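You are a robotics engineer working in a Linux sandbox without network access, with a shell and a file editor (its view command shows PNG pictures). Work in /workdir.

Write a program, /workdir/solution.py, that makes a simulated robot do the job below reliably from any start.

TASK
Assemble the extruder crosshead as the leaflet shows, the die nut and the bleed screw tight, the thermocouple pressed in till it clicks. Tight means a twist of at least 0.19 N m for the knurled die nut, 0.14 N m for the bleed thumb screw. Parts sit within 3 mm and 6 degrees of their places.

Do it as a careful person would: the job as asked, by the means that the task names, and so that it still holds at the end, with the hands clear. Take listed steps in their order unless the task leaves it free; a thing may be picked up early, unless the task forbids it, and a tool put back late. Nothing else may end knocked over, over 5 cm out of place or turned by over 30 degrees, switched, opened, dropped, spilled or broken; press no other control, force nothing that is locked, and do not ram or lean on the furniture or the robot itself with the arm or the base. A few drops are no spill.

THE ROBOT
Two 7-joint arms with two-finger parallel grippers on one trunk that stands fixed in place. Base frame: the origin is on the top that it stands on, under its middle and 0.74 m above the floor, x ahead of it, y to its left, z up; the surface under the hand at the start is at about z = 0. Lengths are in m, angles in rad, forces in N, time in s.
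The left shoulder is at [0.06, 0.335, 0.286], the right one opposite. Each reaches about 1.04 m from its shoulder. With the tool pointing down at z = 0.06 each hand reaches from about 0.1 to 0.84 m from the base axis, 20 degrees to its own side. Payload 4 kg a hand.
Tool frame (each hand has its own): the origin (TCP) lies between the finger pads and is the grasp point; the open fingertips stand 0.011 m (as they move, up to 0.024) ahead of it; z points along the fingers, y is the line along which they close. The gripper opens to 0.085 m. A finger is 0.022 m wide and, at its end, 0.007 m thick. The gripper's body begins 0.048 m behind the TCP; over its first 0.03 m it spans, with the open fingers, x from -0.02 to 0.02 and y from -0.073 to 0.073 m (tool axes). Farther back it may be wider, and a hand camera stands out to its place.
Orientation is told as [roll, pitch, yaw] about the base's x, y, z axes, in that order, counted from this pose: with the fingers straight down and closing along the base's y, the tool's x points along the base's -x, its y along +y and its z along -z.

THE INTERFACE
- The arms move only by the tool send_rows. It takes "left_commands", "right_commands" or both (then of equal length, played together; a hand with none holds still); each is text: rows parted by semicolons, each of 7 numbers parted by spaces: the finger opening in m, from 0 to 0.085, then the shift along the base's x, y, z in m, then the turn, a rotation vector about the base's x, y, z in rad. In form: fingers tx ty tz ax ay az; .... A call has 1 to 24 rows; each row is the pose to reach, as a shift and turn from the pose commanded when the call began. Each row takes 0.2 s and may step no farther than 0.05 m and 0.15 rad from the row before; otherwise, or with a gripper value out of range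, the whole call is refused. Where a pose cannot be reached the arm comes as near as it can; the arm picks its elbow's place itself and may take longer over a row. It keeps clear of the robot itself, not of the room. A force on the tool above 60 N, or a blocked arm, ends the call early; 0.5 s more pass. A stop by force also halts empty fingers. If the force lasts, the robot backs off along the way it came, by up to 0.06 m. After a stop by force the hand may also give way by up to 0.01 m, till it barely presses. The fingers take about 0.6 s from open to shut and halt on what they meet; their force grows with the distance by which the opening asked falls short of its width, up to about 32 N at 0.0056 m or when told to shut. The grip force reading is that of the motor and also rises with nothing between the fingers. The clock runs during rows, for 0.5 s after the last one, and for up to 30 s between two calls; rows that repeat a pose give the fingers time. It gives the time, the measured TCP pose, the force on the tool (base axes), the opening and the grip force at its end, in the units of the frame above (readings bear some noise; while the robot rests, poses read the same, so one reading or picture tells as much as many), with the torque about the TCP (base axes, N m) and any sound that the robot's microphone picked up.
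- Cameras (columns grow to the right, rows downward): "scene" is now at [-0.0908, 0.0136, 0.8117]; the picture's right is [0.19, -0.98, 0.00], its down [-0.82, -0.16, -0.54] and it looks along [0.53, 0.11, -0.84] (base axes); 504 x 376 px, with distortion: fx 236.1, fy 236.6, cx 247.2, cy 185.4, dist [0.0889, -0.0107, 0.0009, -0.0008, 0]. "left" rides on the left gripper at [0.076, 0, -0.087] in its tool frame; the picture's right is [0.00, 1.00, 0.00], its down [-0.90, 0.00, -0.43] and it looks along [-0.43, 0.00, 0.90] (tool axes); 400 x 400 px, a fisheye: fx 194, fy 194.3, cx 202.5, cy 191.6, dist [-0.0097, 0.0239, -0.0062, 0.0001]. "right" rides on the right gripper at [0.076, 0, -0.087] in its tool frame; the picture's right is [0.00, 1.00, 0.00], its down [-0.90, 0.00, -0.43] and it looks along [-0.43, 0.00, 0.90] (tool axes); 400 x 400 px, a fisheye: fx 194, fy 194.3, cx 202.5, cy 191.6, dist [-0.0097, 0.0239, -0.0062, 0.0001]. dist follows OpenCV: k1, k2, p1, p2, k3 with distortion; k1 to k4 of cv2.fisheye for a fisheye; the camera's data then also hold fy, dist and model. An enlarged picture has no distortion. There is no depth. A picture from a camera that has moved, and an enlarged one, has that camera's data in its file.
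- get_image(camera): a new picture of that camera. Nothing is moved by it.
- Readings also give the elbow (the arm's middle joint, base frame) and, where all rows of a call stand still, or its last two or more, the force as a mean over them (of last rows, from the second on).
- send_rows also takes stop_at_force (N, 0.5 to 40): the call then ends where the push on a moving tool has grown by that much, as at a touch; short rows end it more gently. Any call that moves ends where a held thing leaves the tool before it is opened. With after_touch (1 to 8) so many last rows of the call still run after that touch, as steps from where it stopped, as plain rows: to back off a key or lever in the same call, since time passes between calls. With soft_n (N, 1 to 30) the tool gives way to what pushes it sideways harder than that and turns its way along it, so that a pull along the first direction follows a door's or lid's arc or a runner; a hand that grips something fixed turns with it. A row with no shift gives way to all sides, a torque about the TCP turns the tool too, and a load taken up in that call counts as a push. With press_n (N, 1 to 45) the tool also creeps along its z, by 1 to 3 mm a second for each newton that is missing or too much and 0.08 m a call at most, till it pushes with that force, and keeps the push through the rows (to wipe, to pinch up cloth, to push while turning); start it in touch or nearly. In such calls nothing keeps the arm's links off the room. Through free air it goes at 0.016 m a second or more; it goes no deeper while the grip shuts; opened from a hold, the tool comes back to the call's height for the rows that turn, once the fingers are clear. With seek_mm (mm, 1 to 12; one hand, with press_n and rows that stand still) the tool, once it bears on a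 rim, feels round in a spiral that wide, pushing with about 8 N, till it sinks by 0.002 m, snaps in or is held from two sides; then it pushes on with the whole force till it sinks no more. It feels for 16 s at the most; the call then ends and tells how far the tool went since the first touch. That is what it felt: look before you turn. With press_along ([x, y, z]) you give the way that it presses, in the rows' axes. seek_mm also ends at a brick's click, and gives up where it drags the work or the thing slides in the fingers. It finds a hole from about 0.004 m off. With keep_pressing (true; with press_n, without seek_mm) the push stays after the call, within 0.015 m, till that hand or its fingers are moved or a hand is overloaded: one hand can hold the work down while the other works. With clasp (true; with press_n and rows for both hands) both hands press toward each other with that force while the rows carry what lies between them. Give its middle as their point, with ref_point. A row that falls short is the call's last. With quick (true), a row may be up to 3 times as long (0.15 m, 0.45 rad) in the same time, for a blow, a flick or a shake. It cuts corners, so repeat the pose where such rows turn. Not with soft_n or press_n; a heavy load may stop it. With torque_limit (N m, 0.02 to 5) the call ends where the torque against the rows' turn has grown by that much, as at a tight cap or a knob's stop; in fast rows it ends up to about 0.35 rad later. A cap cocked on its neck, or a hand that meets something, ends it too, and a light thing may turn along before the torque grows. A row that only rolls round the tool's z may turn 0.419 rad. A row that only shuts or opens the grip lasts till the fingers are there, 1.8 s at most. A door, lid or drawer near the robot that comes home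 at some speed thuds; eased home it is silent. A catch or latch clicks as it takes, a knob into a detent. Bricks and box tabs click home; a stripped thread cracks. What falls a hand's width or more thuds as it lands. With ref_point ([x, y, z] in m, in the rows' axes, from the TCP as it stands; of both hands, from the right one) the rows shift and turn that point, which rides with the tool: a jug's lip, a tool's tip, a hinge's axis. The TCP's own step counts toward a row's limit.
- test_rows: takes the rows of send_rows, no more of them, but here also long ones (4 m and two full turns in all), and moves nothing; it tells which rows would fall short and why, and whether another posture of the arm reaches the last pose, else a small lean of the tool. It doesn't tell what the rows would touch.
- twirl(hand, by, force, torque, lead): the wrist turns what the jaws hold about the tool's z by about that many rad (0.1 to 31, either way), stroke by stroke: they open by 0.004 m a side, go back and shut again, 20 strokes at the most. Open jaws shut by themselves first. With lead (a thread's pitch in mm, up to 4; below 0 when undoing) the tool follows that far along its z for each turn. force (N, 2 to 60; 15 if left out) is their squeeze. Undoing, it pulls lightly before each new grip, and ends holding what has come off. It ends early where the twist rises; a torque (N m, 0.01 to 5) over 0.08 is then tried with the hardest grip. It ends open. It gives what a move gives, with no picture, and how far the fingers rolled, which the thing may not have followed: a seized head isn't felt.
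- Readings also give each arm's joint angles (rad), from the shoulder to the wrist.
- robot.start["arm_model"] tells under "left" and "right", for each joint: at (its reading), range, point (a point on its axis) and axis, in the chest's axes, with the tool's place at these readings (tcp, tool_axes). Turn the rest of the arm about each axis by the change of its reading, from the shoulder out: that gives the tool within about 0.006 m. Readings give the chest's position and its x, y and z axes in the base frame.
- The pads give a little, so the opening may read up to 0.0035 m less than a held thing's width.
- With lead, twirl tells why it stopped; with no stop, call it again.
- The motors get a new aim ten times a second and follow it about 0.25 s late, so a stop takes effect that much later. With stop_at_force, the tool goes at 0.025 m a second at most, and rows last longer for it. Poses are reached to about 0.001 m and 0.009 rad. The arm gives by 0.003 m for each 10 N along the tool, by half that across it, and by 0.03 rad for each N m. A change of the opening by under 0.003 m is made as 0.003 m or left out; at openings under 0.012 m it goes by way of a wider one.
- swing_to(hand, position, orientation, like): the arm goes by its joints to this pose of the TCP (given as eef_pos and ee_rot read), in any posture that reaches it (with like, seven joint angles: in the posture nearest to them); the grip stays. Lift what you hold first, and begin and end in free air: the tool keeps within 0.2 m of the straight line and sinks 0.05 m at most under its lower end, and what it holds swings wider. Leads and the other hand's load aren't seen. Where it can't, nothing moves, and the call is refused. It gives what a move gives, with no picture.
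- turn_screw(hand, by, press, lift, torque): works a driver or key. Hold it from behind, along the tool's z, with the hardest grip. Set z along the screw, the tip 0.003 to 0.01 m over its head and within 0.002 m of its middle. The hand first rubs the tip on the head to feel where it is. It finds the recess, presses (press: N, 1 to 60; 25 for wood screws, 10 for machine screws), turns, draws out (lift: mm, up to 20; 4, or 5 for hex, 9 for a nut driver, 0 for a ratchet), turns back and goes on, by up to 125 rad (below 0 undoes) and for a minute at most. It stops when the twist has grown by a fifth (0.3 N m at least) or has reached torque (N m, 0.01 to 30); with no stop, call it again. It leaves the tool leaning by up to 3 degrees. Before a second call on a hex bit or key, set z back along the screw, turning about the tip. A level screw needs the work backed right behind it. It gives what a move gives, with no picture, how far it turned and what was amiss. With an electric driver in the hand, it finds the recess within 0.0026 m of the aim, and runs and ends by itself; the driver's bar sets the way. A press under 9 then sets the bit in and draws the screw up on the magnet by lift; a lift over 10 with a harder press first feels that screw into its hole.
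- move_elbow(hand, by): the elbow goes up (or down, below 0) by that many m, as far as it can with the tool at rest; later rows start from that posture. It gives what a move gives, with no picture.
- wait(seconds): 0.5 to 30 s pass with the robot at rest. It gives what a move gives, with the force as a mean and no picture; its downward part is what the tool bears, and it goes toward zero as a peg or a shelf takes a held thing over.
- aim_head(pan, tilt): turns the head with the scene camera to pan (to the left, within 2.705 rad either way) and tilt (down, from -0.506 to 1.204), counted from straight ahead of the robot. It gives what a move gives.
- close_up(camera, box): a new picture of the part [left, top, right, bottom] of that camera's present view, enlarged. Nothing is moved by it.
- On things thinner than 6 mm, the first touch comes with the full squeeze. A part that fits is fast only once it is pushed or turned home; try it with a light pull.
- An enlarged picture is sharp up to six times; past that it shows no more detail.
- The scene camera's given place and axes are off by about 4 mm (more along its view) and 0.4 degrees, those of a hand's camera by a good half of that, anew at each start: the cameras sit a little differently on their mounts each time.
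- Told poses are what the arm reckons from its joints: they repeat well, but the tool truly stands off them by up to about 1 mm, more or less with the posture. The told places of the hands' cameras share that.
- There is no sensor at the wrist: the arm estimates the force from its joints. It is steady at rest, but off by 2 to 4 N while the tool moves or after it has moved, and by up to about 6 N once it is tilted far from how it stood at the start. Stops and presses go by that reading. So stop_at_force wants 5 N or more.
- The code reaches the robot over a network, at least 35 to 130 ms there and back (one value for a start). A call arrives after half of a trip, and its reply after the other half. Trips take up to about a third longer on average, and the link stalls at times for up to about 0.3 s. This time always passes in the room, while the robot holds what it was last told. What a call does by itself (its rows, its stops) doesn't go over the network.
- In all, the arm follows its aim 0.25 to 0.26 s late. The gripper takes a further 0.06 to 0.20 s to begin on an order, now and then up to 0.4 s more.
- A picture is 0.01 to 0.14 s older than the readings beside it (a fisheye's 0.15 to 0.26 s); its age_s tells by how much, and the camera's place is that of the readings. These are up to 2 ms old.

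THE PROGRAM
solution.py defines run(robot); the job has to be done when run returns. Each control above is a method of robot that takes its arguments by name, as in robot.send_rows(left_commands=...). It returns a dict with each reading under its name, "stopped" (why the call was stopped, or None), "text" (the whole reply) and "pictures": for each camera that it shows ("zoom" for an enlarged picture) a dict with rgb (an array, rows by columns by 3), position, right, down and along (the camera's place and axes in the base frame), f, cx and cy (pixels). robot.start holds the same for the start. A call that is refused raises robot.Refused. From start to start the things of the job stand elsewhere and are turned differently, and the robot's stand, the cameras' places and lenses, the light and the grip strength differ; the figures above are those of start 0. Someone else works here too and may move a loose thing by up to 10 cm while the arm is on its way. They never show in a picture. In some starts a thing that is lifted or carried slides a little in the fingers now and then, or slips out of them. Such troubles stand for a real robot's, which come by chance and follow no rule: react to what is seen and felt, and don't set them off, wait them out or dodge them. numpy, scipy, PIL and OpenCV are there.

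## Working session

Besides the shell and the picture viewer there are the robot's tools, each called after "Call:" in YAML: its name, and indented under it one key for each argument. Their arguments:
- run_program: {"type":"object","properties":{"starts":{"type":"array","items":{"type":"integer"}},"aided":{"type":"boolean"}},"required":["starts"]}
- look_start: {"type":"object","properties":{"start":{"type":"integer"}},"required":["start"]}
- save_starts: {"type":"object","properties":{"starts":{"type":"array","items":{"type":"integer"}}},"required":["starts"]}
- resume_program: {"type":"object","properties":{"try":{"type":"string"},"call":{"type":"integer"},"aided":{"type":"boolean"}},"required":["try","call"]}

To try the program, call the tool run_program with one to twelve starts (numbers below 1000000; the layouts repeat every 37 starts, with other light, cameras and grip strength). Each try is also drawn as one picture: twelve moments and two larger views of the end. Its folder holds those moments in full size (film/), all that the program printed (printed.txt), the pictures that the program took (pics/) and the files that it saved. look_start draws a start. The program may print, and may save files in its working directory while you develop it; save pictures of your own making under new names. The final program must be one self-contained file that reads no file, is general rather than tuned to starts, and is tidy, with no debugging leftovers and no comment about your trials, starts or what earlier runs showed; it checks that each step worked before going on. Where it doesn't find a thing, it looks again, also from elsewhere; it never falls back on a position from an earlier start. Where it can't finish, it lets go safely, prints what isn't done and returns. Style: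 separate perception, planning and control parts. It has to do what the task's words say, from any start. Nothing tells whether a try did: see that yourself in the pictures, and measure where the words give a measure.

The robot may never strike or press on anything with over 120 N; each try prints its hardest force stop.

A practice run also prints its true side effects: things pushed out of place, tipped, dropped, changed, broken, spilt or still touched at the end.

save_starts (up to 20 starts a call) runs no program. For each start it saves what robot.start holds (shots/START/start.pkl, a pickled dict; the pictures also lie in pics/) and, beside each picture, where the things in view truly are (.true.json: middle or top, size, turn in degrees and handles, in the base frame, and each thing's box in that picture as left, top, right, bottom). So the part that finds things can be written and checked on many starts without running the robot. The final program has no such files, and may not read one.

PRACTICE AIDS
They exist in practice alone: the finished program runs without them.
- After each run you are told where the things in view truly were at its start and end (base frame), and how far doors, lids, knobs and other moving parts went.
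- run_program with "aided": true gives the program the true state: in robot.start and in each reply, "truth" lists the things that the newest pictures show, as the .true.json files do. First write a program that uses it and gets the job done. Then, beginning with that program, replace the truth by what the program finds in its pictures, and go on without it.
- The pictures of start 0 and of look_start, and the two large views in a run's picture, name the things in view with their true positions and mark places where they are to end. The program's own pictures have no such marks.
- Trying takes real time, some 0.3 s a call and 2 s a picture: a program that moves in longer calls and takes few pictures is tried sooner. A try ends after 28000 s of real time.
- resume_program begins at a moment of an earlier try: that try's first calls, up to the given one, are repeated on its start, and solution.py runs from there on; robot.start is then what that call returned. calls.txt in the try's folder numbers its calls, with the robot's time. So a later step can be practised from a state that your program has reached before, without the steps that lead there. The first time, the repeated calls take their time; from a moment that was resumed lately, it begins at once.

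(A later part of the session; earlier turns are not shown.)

Call:
run_program:
  starts: [607,625,626,613,593,595,604,628,598,619,627,610]

```text
start 607: the program ran to its end; ended at 1123 s after 495 calls; force stops 0; side effects: none; picture: runs/025_start607/film.png
truly, at the start (base frame, m): cartridge heater middle [0.327, 0.366, 0.033], turned -136.0 degrees; cartridge heater middle [0.34, 0.422, 0.033], turned -131.0 degrees; cartridge heater middle [0.149, 0.554, 0.033], turned -143.0 degrees; cartridge heater middle [0.201, 0.679, 0.033], turned 131.0 degrees; flow cartridge middle [0.38, 0.153, 0.034], turned -75.0 degrees; guide tip middle [0.346, 0.468, 0.02], turned -60.0 degrees; die cup middle [0.247, 0.041, 0.017], turned 30.0 degrees; extrusion die middle [0.07, -0.099, 0.009], turned 19.0 degrees; thrust ring middle [0.121, -0.216, 0.005], turned -117.0 degrees; knurled die nut middle [0.13, 0.117, 0.032], turned -81.0 degrees; yellow thermocouple middle [-0.004, 0.506, 0.008], turned 2.0 degrees; bleed thumb screw middle [0.372, 0.534, 0.016], turned 13.0 degrees; leaflet middle [0.537, 0.263, 0.133], turned -90.0 degrees
truly, at the end (base frame, m): cartridge heater middle [0.215, 0.275, 0.059], turned -120.0 degrees; cartridge heater middle [0.285, 0.275, 0.059], turned -161.0 degrees; cartridge heater middle [0.215, 0.205, 0.059], turned 142.0 degrees; cartridge heater middle [0.285, 0.205, 0.059], turned 71.0 degrees; screen slide middle [0.25, 0.344, 0.054], turned 90.0 degrees; flow cartridge middle [0.25, 0.24, 0.06], turned -60.0 degrees; guide tip middle [0.25, 0.24, 0.095], turned -135.0 degrees; die cup middle [0.25, 0.24, 0.099], turned 30.0 degrees; extrusion die middle [0.25, 0.24, 0.119], turned 79.0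 degrees; thrust ring middle [0.25, 0.239, 0.121], turned -87.0 degrees; knurled die nut middle [0.25, 0.24, 0.101], turned -93.0 degrees; yellow thermocouple middle [0.25, 0.308, 0.07], turned -53.0 degrees; bleed thumb screw middle [0.25, 0.158, 0.059], turned 13.0 degrees
Fitting the screen slide: the screen slide lies otherwise than it seemed.
Fitting the bleed screw: the fingers shut to 0.0 mm on the bleed screw.

start 625: the program ran to its end; ended at 1062 s after 472 calls; force stops 0; side effects: none; picture: runs/025_start625/film.png
truly, at the start (base frame, m): cartridge heater middle [0.486, 0.146, 0.033], turned 102.0 degrees; cartridge heater middle [0.232, 0.373, 0.033], turned 121.0 degrees; cartridge heater middle [0.279, 0.289, 0.033], turned -150.0 degrees; cartridge heater middle [0.697, 0.451, 0.033], turned 121.0 degrees; screen slide middle [0.5, 0.544, 0.032], turned -58.0 degrees; flow cartridge middle [0.343, 0.31, 0.034], turned 84.0 degrees; guide tip middle [0.453, 0.404, 0.02], turned -49.0 degrees; die cup middle [0.264, -0.019, 0.017], turned -45.0 degrees; extrusion die middle [0.399, 0.111, 0.009], turned 117.0 degrees; thrust ring middle [0.083, 0.122, 0.005], turned 87.0 degrees; knurled die nut middle [0.179, 0.118, 0.032], turned -128.0 degrees; yellow thermocouple middle [0.546, 0.224, 0.008], turned 162.0 degrees; bleed thumb screw middle [0.623, 0.295, 0.016], turned -125.0 degrees; leaflet middle [0.527, -0.019, 0.133], turned -131.0 degrees
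truly, at the end (base frame, m): cartridge heater middle [0.396, 0.205, 0.059], turned 103.0 degrees; cartridge heater middle [0.297, 0.205, 0.059], turned 91.0 degrees; cartridge heater middle [0.346, 0.255, 0.059], turned -150.0 degrees; cartridge heater middle [0.347, 0.156, 0.059], turned 75.0 degrees; screen slide middle [0.42, 0.279, 0.054], turned -135.0 degrees; flow cartridge middle [0.347, 0.205, 0.06], turned 84.0 degrees; guide tip middle [0.347, 0.205, 0.095], turned -94.0 degrees; die cup middle [0.347, 0.205, 0.099], turned -15.0 degrees; extrusion die middle [0.347, 0.206, 0.119], turned 134.0 degrees; thrust ring middle [0.347, 0.206, 0.121], turned 57.0 degrees; knurled die nut middle [0.346, 0.205, 0.101], turned -142.0 degrees; yellow thermocouple middle [0.395, 0.253, 0.07], turned -59.0 degrees; bleed thumb screw middle [0.289, 0.147, 0.059], turned -155.0 degrees
Fitting the thermocouple: the fingers met something on their way to the thermocouple.

start 626: the program ran to its end; ended at 1210 s after 522 calls; force stops 0; side effects: none; picture: runs/025_start626/film.png
truly, at the start (base frame, m): cartridge heater middle [0.602, 0.271, 0.033], turned -54.0 degrees; cartridge heater middle [0.662, 0.403, 0.033], turned 129.0 degrees; cartridge heater middle [0.45, 0.321, 0.033], turned 94.0 degrees; cartridge heater middle [0.607, 0.335, 0.033], turned -72.0 degrees; screen slide middle [0.453, 0.571, 0.032], turned -27.0 degrees; flow cartridge middle [0.24, -0.15, 0.034], turned -30.0 degrees; guide tip middle [0.42, 0.153, 0.02], turned 48.0 degrees; die cup middle [0.016, 0.109, 0.017], turned 82.0 degrees; extrusion die middle [0.236, 0.071, 0.009], turned 162.0 degrees; thrust ring middle [0.106, 0.081, 0.005], turned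 -41.0 degrees; knurled die nut middle [0.234, -0.011, 0.032], turned -130.0 degrees; yellow thermocouple middle [0.504, 0.251, 0.008], turned 55.0 degrees; bleed thumb screw middle [0.496, 0.47, 0.016], turned 85.0 degrees; leaflet middle [0.584, 0.035, 0.133], turned -141.0 degrees
truly, at the end (base frame, m): cartridge heater middle [0.347, 0.255, 0.059], turned -54.0 degrees; cartridge heater middle [0.347, 0.156, 0.059], turned 114.0 degrees; cartridge heater middle [0.396, 0.205, 0.059], turned 79.0 degrees; cartridge heater middle [0.296, 0.205, 0.059], turned -89.0 degrees; screen slide middle [0.42, 0.279, 0.054], turned -135.0 degrees; flow cartridge middle [0.347, 0.205, 0.06], turned 15.0 degrees; guide tip middle [0.347, 0.205, 0.095], turned 45.0 degrees; die cup middle [0.347, 0.206, 0.099], turned 56.0 degrees; extrusion die middle [0.347, 0.206, 0.119], turned 162.0 degrees; thrust ring middle [0.347, 0.206, 0.121], turned -72.0 degrees; knurled die nut middle [0.346, 0.205, 0.101], turned -113.0 degrees; yellow thermocouple middle [0.395, 0.253, 0.07], turned -85.0 degrees; bleed thumb screw middle [0.289, 0.147, 0.059], turned -34.0 degrees
Fitting the cartridge heater: the part has slipped out of the fingers.
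Fitting the bleed screw: the part has slipped out of the fingers.
Fitting the bleed screw: the bleed screw lies otherwise than it seemed from afar.
Fitting the bleed screw: the left arm was stopped on its way: stopped (left hand): the held thing left the tool; the commanded pose is now the measured one.
Fitting the die nut: the die nut lies otherwise than it seemed from afar.

start 613: the program ran to its end; ended at 1144 s after 490 calls; force stops 0; side effects: none; picture: runs/025_start613/film.png
truly, at the start (base frame, m): cartridge heater middle [0.942, -0.063, 0.033], turned -115.0 degrees; cartridge heater middle [0.644, 0.191, 0.033], turned -65.0 degrees; cartridge heater middle [0.777, -0.044, 0.033], turned 54.0 degrees; cartridge heater middle [0.671, -0.072, 0.033], turned -167.0 degrees; screen slide middle [0.747, 0.218, 0.032], turned 8.0 degrees; flow cartridge middle [0.612, -0.049, 0.034], turned 166.0 degrees; guide tip middle [0.551, -0.027, 0.02], turned 48.0 degrees; die cup middle [0.271, 0.198, 0.017], turned -126.0 degrees; extrusion die middle [0.504, 0.183, 0.009], turned -55.0 degrees; thrust ring middle [0.42, 0.167, 0.005], turned -58.0 degrees; knurled die nut middle [0.214, -0.003, 0.032], turned 41.0 degrees; yellow thermocouple middle [0.715, -0.05, 0.008], turned -97.0 degrees; bleed thumb screw middle [0.727, 0.144, 0.016], turned 2.0 degrees; leaflet middle [0.557, -0.204, 0.133], turned 179.0 degrees
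truly, at the end (base frame, m): cartridge heater middle [0.505, 0.015, 0.059], turned -131.0 degrees; cartridge heater middle [0.575, 0.085, 0.059], turned -81.0 degrees; cartridge heater middle [0.505, 0.085, 0.059], turned 31.0 degrees; cartridge heater middle [0.575, 0.016, 0.059], turned -153.0 degrees; screen slide middle [0.644, 0.05, 0.054], turned 0.0 degrees; flow cartridge middle [0.54, 0.05, 0.06], turned 180.0 degrees; guide tip middle [0.54, 0.05, 0.095], turned 48.0 degrees; die cup middle [0.54, 0.051, 0.099], turned -156.0 degrees; extrusion die middle [0.54, 0.051, 0.119], turned -4.0 degrees; thrust ring middle [0.54, 0.051, 0.121], turned -73.0 degrees; knurled die nut middle [0.54, 0.05, 0.101], turned 13.0 degrees; yellow thermocouple middle [0.608, 0.05, 0.07], turned -121.0 degrees; bleed thumb screw middle [0.458, 0.05, 0.059], turned 2.0 degrees
Fitting the extrusion die: the extrusion die lies otherwise than it seemed from afar.

start 593: the program ran to its end; ended at 1019 s after 443 calls; force stops 0; side effects: none; picture: runs/025_start593/film.png
truly, at the start (base frame, m): cartridge heater middle [0.345, 0.536, 0.033], turned -55.0 degrees; cartridge heater middle [0.327, 0.43, 0.033], turned 83.0 degrees; cartridge heater middle [0.44, 0.126, 0.033], turned 160.0 degrees; cartridge heater middle [0.486, 0.28, 0.033], turned 0.0 degrees; screen slide middle [0.566, 0.226, 0.032], turned 41.0 degrees; flow cartridge middle [0.283, 0.298, 0.034], turned -77.0 degrees; guide tip middle [0.449, 0.177, 0.02], turned -88.0 degrees; die cup middle [0.255, 0.05, 0.017], turned 56.0 degrees; extrusion die middle [0.05, -0.072, 0.009], turned 164.0 degrees; thrust ring middle [0.364, 0.059, 0.005], turned -18.0 degrees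; knurled die nut middle [0.257, -0.078, 0.032], turned -155.0 degrees; yellow thermocouple middle [0.563, 0.597, 0.008], turned -24.0 degrees; bleed thumb screw middle [0.608, 0.276, 0.016], turned -56.0 degrees; leaflet middle [0.64, 0.071, 0.133], turned -129.0 degrees
truly, at the end (base frame, m): cartridge heater middle [0.346, 0.155, 0.059], turned -130.0 degrees; cartridge heater middle [0.297, 0.205, 0.059], turned 52.0 degrees; cartridge heater middle [0.346, 0.254, 0.059], turned -155.0 degrees; cartridge heater middle [0.396, 0.205, 0.059], turned -15.0 degrees; screen slide middle [0.42, 0.278, 0.054], turned 45.0 degrees; flow cartridge middle [0.347, 0.205, 0.06], turned -92.0 degrees; guide tip middle [0.347, 0.206, 0.095], turned -73.0 degrees; die cup middle [0.347, 0.206, 0.099], turned 56.0 degrees; extrusion die middle [0.347, 0.206, 0.119], turned -153.0 degrees; thrust ring middle [0.347, 0.205, 0.121], turned -8.0 degrees; knurled die nut middle [0.346, 0.205, 0.101], turned -108.0 degrees; yellow thermocouple middle [0.395, 0.253, 0.07], turned 57.0 degrees; bleed thumb screw middle [0.289, 0.147, 0.059], turned -88.0 degrees
Fitting the extrusion die: the left arm was stopped on its way: stopped (left hand): the held thing left the tool; the commanded pose is now the measured one.

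start 595: the program ran to its end; ended at 1462 s after 644 calls; force stops 0; side effects: none; picture: runs/025_start595/film.png
truly, at the start (base frame, m): cartridge heater middle [0.29, 0.322, 0.033], turned 9.0 degrees; cartridge heater middle [0.267, 0.185, 0.033], turned -32.0 degrees; cartridge heater middle [0.316, 0.197, 0.033], turned 146.0 degrees; cartridge heater middle [-0.001, 0.412, 0.033], turned 96.0 degrees; screen slide middle [0.121, 0.493, 0.032], turned 100.0 degrees; flow cartridge middle [0.157, -0.034, 0.034], turned 49.0 degrees; guide tip middle [0.292, 0.251, 0.02], turned 23.0 degrees; die cup middle [0.141, 0.034, 0.017], turned -26.0 degrees; extrusion die middle [0.195, 0.045, 0.009], turned -85.0 degrees; thrust ring middle [0.1, -0.145, 0.005], turned -113.0 degrees; knurled die nut middle [0.093, 0.165, 0.032], turned -9.0 degrees; yellow thermocouple middle [0.316, 0.523, 0.008], turned -109.0 degrees; bleed thumb screw middle [0.081, 0.577, 0.016], turned -122.0 degrees; leaflet middle [0.485, 0.325, 0.133], turned -101.0 degrees
truly, at the end (base frame, m): cartridge heater middle [0.165, 0.155, 0.059], turned 24.0 degrees; cartridge heater middle [0.165, 0.225, 0.059], turned -33.0 degrees; cartridge heater middle [0.235, 0.224, 0.059], turned 161.0 degrees; cartridge heater middle [0.235, 0.154, 0.059], turned -136.0 degrees; screen slide middle [0.2, 0.294, 0.054], turned -90.0 degrees; flow cartridge middle [0.2, 0.19, 0.06], turned 48.0 degrees; guide tip middle [0.2, 0.191, 0.095], turned 22.0 degrees; die cup middle [0.2, 0.19, 0.099], turned -26.0 degrees; extrusion die middle [0.2, 0.19, 0.119], turned -85.0 degrees; thrust ring middle [0.2, 0.19, 0.121], turned -113.0 degrees; knurled die nut middle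 [0.2, 0.19, 0.101], turned -21.0 degrees; yellow thermocouple middle [0.2, 0.258, 0.07], turned -48.0 degrees; bleed thumb screw middle [0.2, 0.108, 0.059], turned 103.0 degrees
Fitting the cartridge heater: the part has slipped out of the fingers.
Fitting the cartridge heater: the cartridge heater has slipped out of the fingers.
Fitting the cartridge heater: the cartridge heater has slipped out of the fingers.
Fitting the cartridge heater: the cartridge heater lies otherwise than it seemed.
Fitting the screen slide: the screen slide does not go in.

start 604: the program ran to its end; ended at 1344 s after 559 calls; force stops 0; side effects: none; picture: runs/025_start604/film.png
truly, at the start (base frame, m): cartridge heater middle [0.133, -0.012, 0.033], turned 58.0 degrees; cartridge heater middle [0.033, -0.085, 0.033], turned -89.0 degrees; cartridge heater middle [0.118, 0.232, 0.033], turned 38.0 degrees; cartridge heater middle [0.235, 0.137, 0.033], turned -2.0 degrees; screen slide middle [0.271, 0.25, 0.032], turned 57.0 degrees; flow cartridge middle [0.218, -0.506, 0.034], turned -74.0 degrees; guide tip middle [0.256, -0.045, 0.02], turned 83.0 degrees; die cup middle [0.018, -0.448, 0.017], turned 79.0 degrees; extrusion die middle [0.156, -0.356, 0.009], turned 66.0 degrees; thrust ring middle [0.028, -0.186, 0.005], turned -148.0 degrees; knurled die nut middle [0.267, -0.145, 0.032], turned 111.0 degrees; bleed thumb screw middle [0.085, -0.018, 0.016], turned -34.0 degrees; leaflet middle [0.426, -0.098, 0.133], turned -91.0 degrees
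truly, at the end (base frame, m): cartridge heater middle [0.184, -0.125, 0.059], turned 12.0 degrees; cartridge heater middle [0.115, -0.125, 0.059], turned -74.0 degrees; cartridge heater middle [0.185, -0.195, 0.059], turned 67.0 degrees; cartridge heater middle [0.115, -0.195, 0.059], turned 12.0 degrees; screen slide middle [0.15, -0.056, 0.054], turned 90.0 degrees; flow cartridge middle [0.15, -0.16, 0.06], turned -15.0 degrees; guide tip middle [0.15, -0.16, 0.095], turned 68.0 degrees; extrusion die middle [0.151, -0.16, 0.119], turned 51.0 degrees; thrust ring middle [0.151, -0.16, 0.121], turned -133.0 degrees; knurled die nut middle [0.15, -0.16, 0.101], turned 97.0 degrees; yellow thermocouple middle [0.15, -0.092, 0.07], turned 74.0 degrees; bleed thumb screw middle [0.15, -0.242, 0.059], turned -34.0 degrees
Fitting the thermocouple: the right arm has no clear way.
Fitting the bleed screw: the bleed screw lies otherwise than it seemed from afar.
Fitting the flow cartridge: the flow cartridge lies otherwise than it seemed from afar.
Fitting the flow cartridge: the flow cartridge is not where it was thought to be.
Fitting the flow cartridge: the flow cartridge is not where it was thought to be.

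start 628: the program ran to its end; ended at 1455 s after 635 calls; force stops 0; side effects: none; picture: runs/025_start628/film.png
truly, at the start (base frame, m): cartridge heater middle [0.286, -0.024, 0.033], turned -9.0 degrees; cartridge heater middle [0.093, 0.008, 0.033], turned -137.0 degrees; cartridge heater middle [0.128, -0.134, 0.033], turned -51.0 degrees; cartridge heater middle [0.266, 0.25, 0.033], turned 126.0 degrees; screen slide middle [0.278, -0.123, 0.032], turned 59.0 degrees; flow cartridge middle [0.183, -0.453, 0.034], turned -36.0 degrees; guide tip middle [0.277, -0.191, 0.02], turned 7.0 degrees; die cup middle [0.158, -0.541, 0.017], turned -84.0 degrees; extrusion die middle [0.049, -0.608, 0.009], turned 39.0 degrees; thrust ring middle [0.07, -0.226, 0.005], turned -91.0 degrees; knurled die nut middle [0.048, -0.502, 0.032], turned 134.0 degrees; yellow thermocouple middle [0.062, -0.141, 0.008], turned 163.0 degrees; bleed thumb screw middle [0.271, 0.124, 0.016], turned -47.0 degrees; leaflet middle [0.461, -0.083, 0.133], turned -85.0 degrees
truly, at the end (base frame, m): cartridge heater middle [0.235, -0.175, 0.059], turned -24.0 degrees; cartridge heater middle [0.166, -0.246, 0.059], turned -105.0 degrees; cartridge heater middle [0.165, -0.175, 0.059], turned -51.0 degrees; cartridge heater middle [0.234, -0.245, 0.059], turned 15.0 degrees; screen slide middle [0.2, -0.106, 0.054], turned 90.0 degrees; flow cartridge middle [0.2, -0.21, 0.06], turned -170.0 degrees; guide tip middle [0.2, -0.21, 0.095], turned 7.0 degrees; extrusion die middle [0.2, -0.21, 0.119], turned 119.0 degrees; thrust ring middle [0.199, -0.21, 0.121], turned -60.0 degrees; knurled die nut middle [0.2, -0.21, 0.101], turned -106.0 degrees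; yellow thermocouple middle [0.2, -0.142, 0.07], turned -30.0 degrees; bleed thumb screw middle [0.2, -0.292, 0.059], turned -104.0 degrees
Fitting the thermocouple: the left arm has no clear way.
Fitting the flow cartridge: the flow cartridge lies otherwise than it seemed from afar.
Fitting the flow cartridge: the part has slipped out of the fingers.
Fitting the flow cartridge: the left arm was stopped on its way: stopped (left hand): the held thing left the tool; the commanded pose is now the measured one.
Fitting the flow cartridge: the part has slipped out of the fingers.
Fitting the extrusion die: the extrusion die is not where it was thought to be.
Fitting the extrusion die: the right arm was stopped on its way: stopped (right hand): the held thing left the tool; the commanded pose is now the measured one.

start 598: the program ran to its end; ended at 1167 s after 532 calls; force stops 0; side effects: none; picture: runs/025_start598/film.png
truly, at the start (base frame, m): cartridge heater middle [0.047, 0.137, 0.033], turned 113.0 degrees; cartridge heater middle [0.035, 0.414, 0.033], turned -92.0 degrees; cartridge heater middle [0.211, 0.262, 0.033], turned -34.0 degrees; cartridge heater middle [0.323, 0.14, 0.033], turned -85.0 degrees; screen slide middle [0.271, 0.533, 0.032], turned -17.0 degrees; flow cartridge middle [0.155, -0.264, 0.034], turned 111.0 degrees; guide tip middle [0.324, 0.233, 0.02], turned -118.0 degrees; die cup middle [-0.008, -0.216, 0.017], turned -171.0 degrees; extrusion die middle [0.197, -0.113, 0.009], turned -74.0 degrees; thrust ring middle [0.13, -0.148, 0.005], turned 158.0 degrees; knurled die nut middle [0.23, -0.189, 0.032], turned -172.0 degrees; yellow thermocouple middle [0.107, 0.158, 0.008], turned -151.0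 degrees; bleed thumb screw middle [0.304, 0.273, 0.016], turned 93.0 degrees; leaflet middle [0.485, 0.032, 0.133], turned -97.0 degrees
truly, at the end (base frame, m): cartridge heater middle [0.165, 0.055, 0.059], turned 92.0 degrees; cartridge heater middle [0.235, 0.055, 0.059], turned -151.0 degrees; cartridge heater middle [0.235, 0.125, 0.059], turned -48.0 degrees; cartridge heater middle [0.165, 0.125, 0.059], turned -70.0 degrees; screen slide middle [0.2, 0.194, 0.054], turned 90.0 degrees; guide tip middle [0.2, 0.09, 0.095], turned -118.0 degrees; extrusion die middle [0.2, 0.09, 0.119], turned -43.0 degrees; thrust ring middle [0.2, 0.09, 0.121], turned -172.0 degrees; knurled die nut middle [0.2, 0.09, 0.101], turned -155.0 degrees; yellow thermocouple middle [0.2, 0.158, 0.07], turned -62.0 degrees; bleed thumb screw middle [0.2, 0.008, 0.059], turned 62.0 degrees
Fitting the screen slide: the part has slipped out of the fingers.
Fitting the die cup: the left arm has no clear way.
Fitting the die cup: the part has slipped out of the fingers.

start 619: the program ran to its end; ended at 1013 s after 457 calls; force stops 0; side effects: none; picture: runs/025_start619/film.png
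truly, at the start (base frame, m): cartridge heater middle [0.379, 0.189, 0.033], turned 14.0 degrees; cartridge heater middle [0.147, -0.148, 0.033], turned -117.0 degrees; cartridge heater middle [0.271, 0.39, 0.033], turned 103.0 degrees; cartridge heater middle [0.093, 0.249, 0.033], turned -49.0 degrees; screen slide middle [0.348, 0.142, 0.032], turned -55.0 degrees; flow cartridge middle [0.178, -0.48, 0.034], turned 138.0 degrees; guide tip middle [0.178, 0.353, 0.02], turned 80.0 degrees; die cup middle [0.183, -0.228, 0.017], turned 31.0 degrees; extrusion die middle [0.332, -0.094, 0.009], turned -43.0 degrees; thrust ring middle [0.097, -0.245, 0.005], turned -54.0 degrees; knurled die nut middle [0.308, -0.256, 0.032], turned -2.0 degrees; yellow thermocouple middle [0.434, 0.235, 0.008], turned 151.0 degrees; bleed thumb screw middle [0.201, 0.093, 0.016], turned 34.0 degrees; leaflet middle [0.563, -0.05, 0.133], turned -76.0 degrees
truly, at the end (base frame, m): cartridge heater middle [0.285, -0.025, 0.059], turned -16.0 degrees; cartridge heater middle [0.215, -0.025, 0.059], turned -87.0 degrees; cartridge heater middle [0.285, -0.095, 0.059], turned -2.0 degrees; cartridge heater middle [0.215, -0.095, 0.059], turned 41.0 degrees; screen slide middle [0.25, 0.043, 0.054], turned -90.0 degrees; guide tip middle [0.25, -0.06, 0.095], turned 111.0 degrees; die cup middle [0.25, -0.06, 0.099], turned 47.0 degrees; extrusion die middle [0.25, -0.06, 0.119], turned -43.0 degrees; thrust ring middle [0.25, -0.06, 0.121], turned -38.0 degrees; knurled die nut middle [0.25, -0.06, 0.101], turned 0.0 degrees; yellow thermocouple middle [0.25, 0.008, 0.07], turned -1.0 degrees; bleed thumb screw middle [0.25, -0.142, 0.059], turned -24.0 degrees

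start 627: the program ran to its end; ended at 1099 s after 473 calls; force stops 0; side effects: none; picture: runs/025_start627/film.png
truly, at the start (base frame, m): cartridge heater middle [0.094, 0.074, 0.033], turned -104.0 degrees; cartridge heater middle [0.314, 0.187, 0.033], turned -25.0 degrees; cartridge heater middle [0.298, 0.104, 0.033], turned 176.0 degrees; cartridge heater middle [0.303, 0.141, 0.033], turned -141.0 degrees; screen slide middle [0.24, 0.442, 0.032], turned 17.0 degrees; flow cartridge middle [0.195, -0.247, 0.034], turned -105.0 degrees; guide tip middle [0.313, 0.049, 0.02], turned -107.0 degrees; die cup middle [0.017, -0.116, 0.017], turned 48.0 degrees; extrusion die middle [0.235, -0.143, 0.009], turned -81.0 degrees; thrust ring middle [0.027, -0.24, 0.005], turned 56.0 degrees; knurled die nut middle [0.257, -0.336, 0.032], turned -123.0 degrees; yellow thermocouple middle [0.114, 0.14, 0.008], turned 150.0 degrees; bleed thumb screw middle [0.308, 0.235, 0.016], turned -167.0 degrees; leaflet middle [0.495, 0.082, 0.133], turned -82.0 degrees
truly, at the end (base frame, m): cartridge heater middle [0.165, 0.075, 0.059], turned -120.0 degrees; cartridge heater middle [0.235, 0.005, 0.059], turned -24.0 degrees; cartridge heater middle [0.235, 0.075, 0.059], turned 176.0 degrees; cartridge heater middle [0.165, 0.005, 0.059], turned -126.0 degrees; screen slide middle [0.2, 0.144, 0.054], turned -89.0 degrees; flow cartridge middle [0.2, 0.04, 0.06], turned -90.0 degrees; guide tip middle [0.2, 0.04, 0.095], turned -121.0 degrees; extrusion die middle [0.2, 0.039, 0.119], turned -63.0 degrees; thrust ring middle [0.2, 0.039, 0.121], turned 145.0 degrees; knurled die nut middle [0.2, 0.04, 0.101], turned -169.0 degrees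; yellow thermocouple middle [0.2, 0.108, 0.07], turned -55.0 degrees; bleed thumb screw middle [0.2, -0.042, 0.059], turned -15.0 degrees
Fitting the thermocouple: the right arm has no clear way.
Fitting the bleed screw: the bleed screw lies otherwise than it seemed from afar.
Fitting the extrusion die: the fingers shut to 0.0 mm on the extrusion die.

start 610: the program ran to its end; ended at 1151 s after 524 calls; force stops 0; side effects: none; picture: runs/025_start610/film.png
truly, at the start (base frame, m): cartridge heater middle [0.447, 0.228, 0.033], turned 166.0 degrees; cartridge heater middle [0.419, 0.306, 0.033], turned 67.0 degrees; cartridge heater middle [0.377, 0.256, 0.033], turned -16.0 degrees; cartridge heater middle [0.36, 0.13, 0.033], turned 95.0 degrees; screen slide middle [0.311, 0.477, 0.032], turned 82.0 degrees; flow cartridge middle [0.351, 0.016, 0.034], turned 116.0 degrees; guide tip middle [0.177, 0.038, 0.02], turned 118.0 degrees; die cup middle [0.174, -0.238, 0.017], turned 50.0 degrees; extrusion die middle [0.244, -0.296, 0.009], turned -46.0 degrees; thrust ring middle [0.302, -0.189, 0.005], turned 145.0 degrees; knurled die nut middle [0.359, -0.074, 0.032], turned 64.0 degrees; yellow thermocouple middle [0.092, 0.199, 0.008], turned -150.0 degrees; bleed thumb screw middle [0.221, 0.347, 0.025], turned 145.0 degrees; leaflet middle [0.532, -0.065, 0.133], turned -92.0 degrees
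truly, at the end (base frame, m): cartridge heater middle [0.215, -0.045, 0.059], turned 135.0 degrees; cartridge heater middle [0.285, -0.045, 0.059], turned -12.0 degrees; cartridge heater middle [0.285, 0.024, 0.059], turned -75.0 degrees; cartridge heater middle [0.215, 0.025, 0.059], turned 79.0 degrees; screen slide middle [0.25, 0.094, 0.054], turned 89.0 degrees; flow cartridge middle [0.25, -0.01, 0.06], turned 134.0 degrees; guide tip middle [0.25, -0.01, 0.095], turned 103.0 degrees; die cup middle [0.25, -0.011, 0.099], turned 51.0 degrees; extrusion die middle [0.25, -0.011, 0.119], turned -33.0 degrees; thrust ring middle [0.251, -0.011, 0.121], turned 146.0 degrees; knurled die nut middle [0.25, -0.01, 0.101], turned 55.0 degrees; yellow thermocouple middle [0.25, 0.058, 0.07], turned -2.0 degrees; bleed thumb screw middle [0.25, -0.092, 0.059], turned -40.0 degrees
Fitting the cartridge heater: the part has slipped out of the fingers.
Fitting the bleed screw: the bleed screw lies otherwise than it seemed.
Fitting the bleed screw: the bleed screw cannot be put down as it sits in the fingers.
```

```bash
cd /workdir; ls runs/025_start598; grep -c . runs/025_start598/calls.txt; grep -n twirl runs/025_start598/calls.txt | cut -c1-260 | tail -30
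```

```text
calls.txt
film
film.png
pics
printed.txt
solution.py
532
264:264 473.4 s twirl
269:269 491.1 s twirl
274:274 508.7 s twirl
279:279 526.7 s twirl
284:284 544.6 s twirl
289:289 562.3 s twirl
294:294 580.1 s twirl
299:299 597.7 s twirl
304:304 615.6 s twirl
309:309 633.5 s twirl
314:314 651.2 s twirl
319:319 676.6 s twirl
324:324 694.6 s twirl
487:487 1006.0 s twirl
492:492 1023.8 s twirl
497:497 1041.4 s twirl
502:502 1059.2 s twirl
507:507 1077.1 s twirl
512:512 1094.8 s twirl
517:517 1112.7 s twirl
522:522 1137.9 s twirl
527:527 1156.4 s twirl
```

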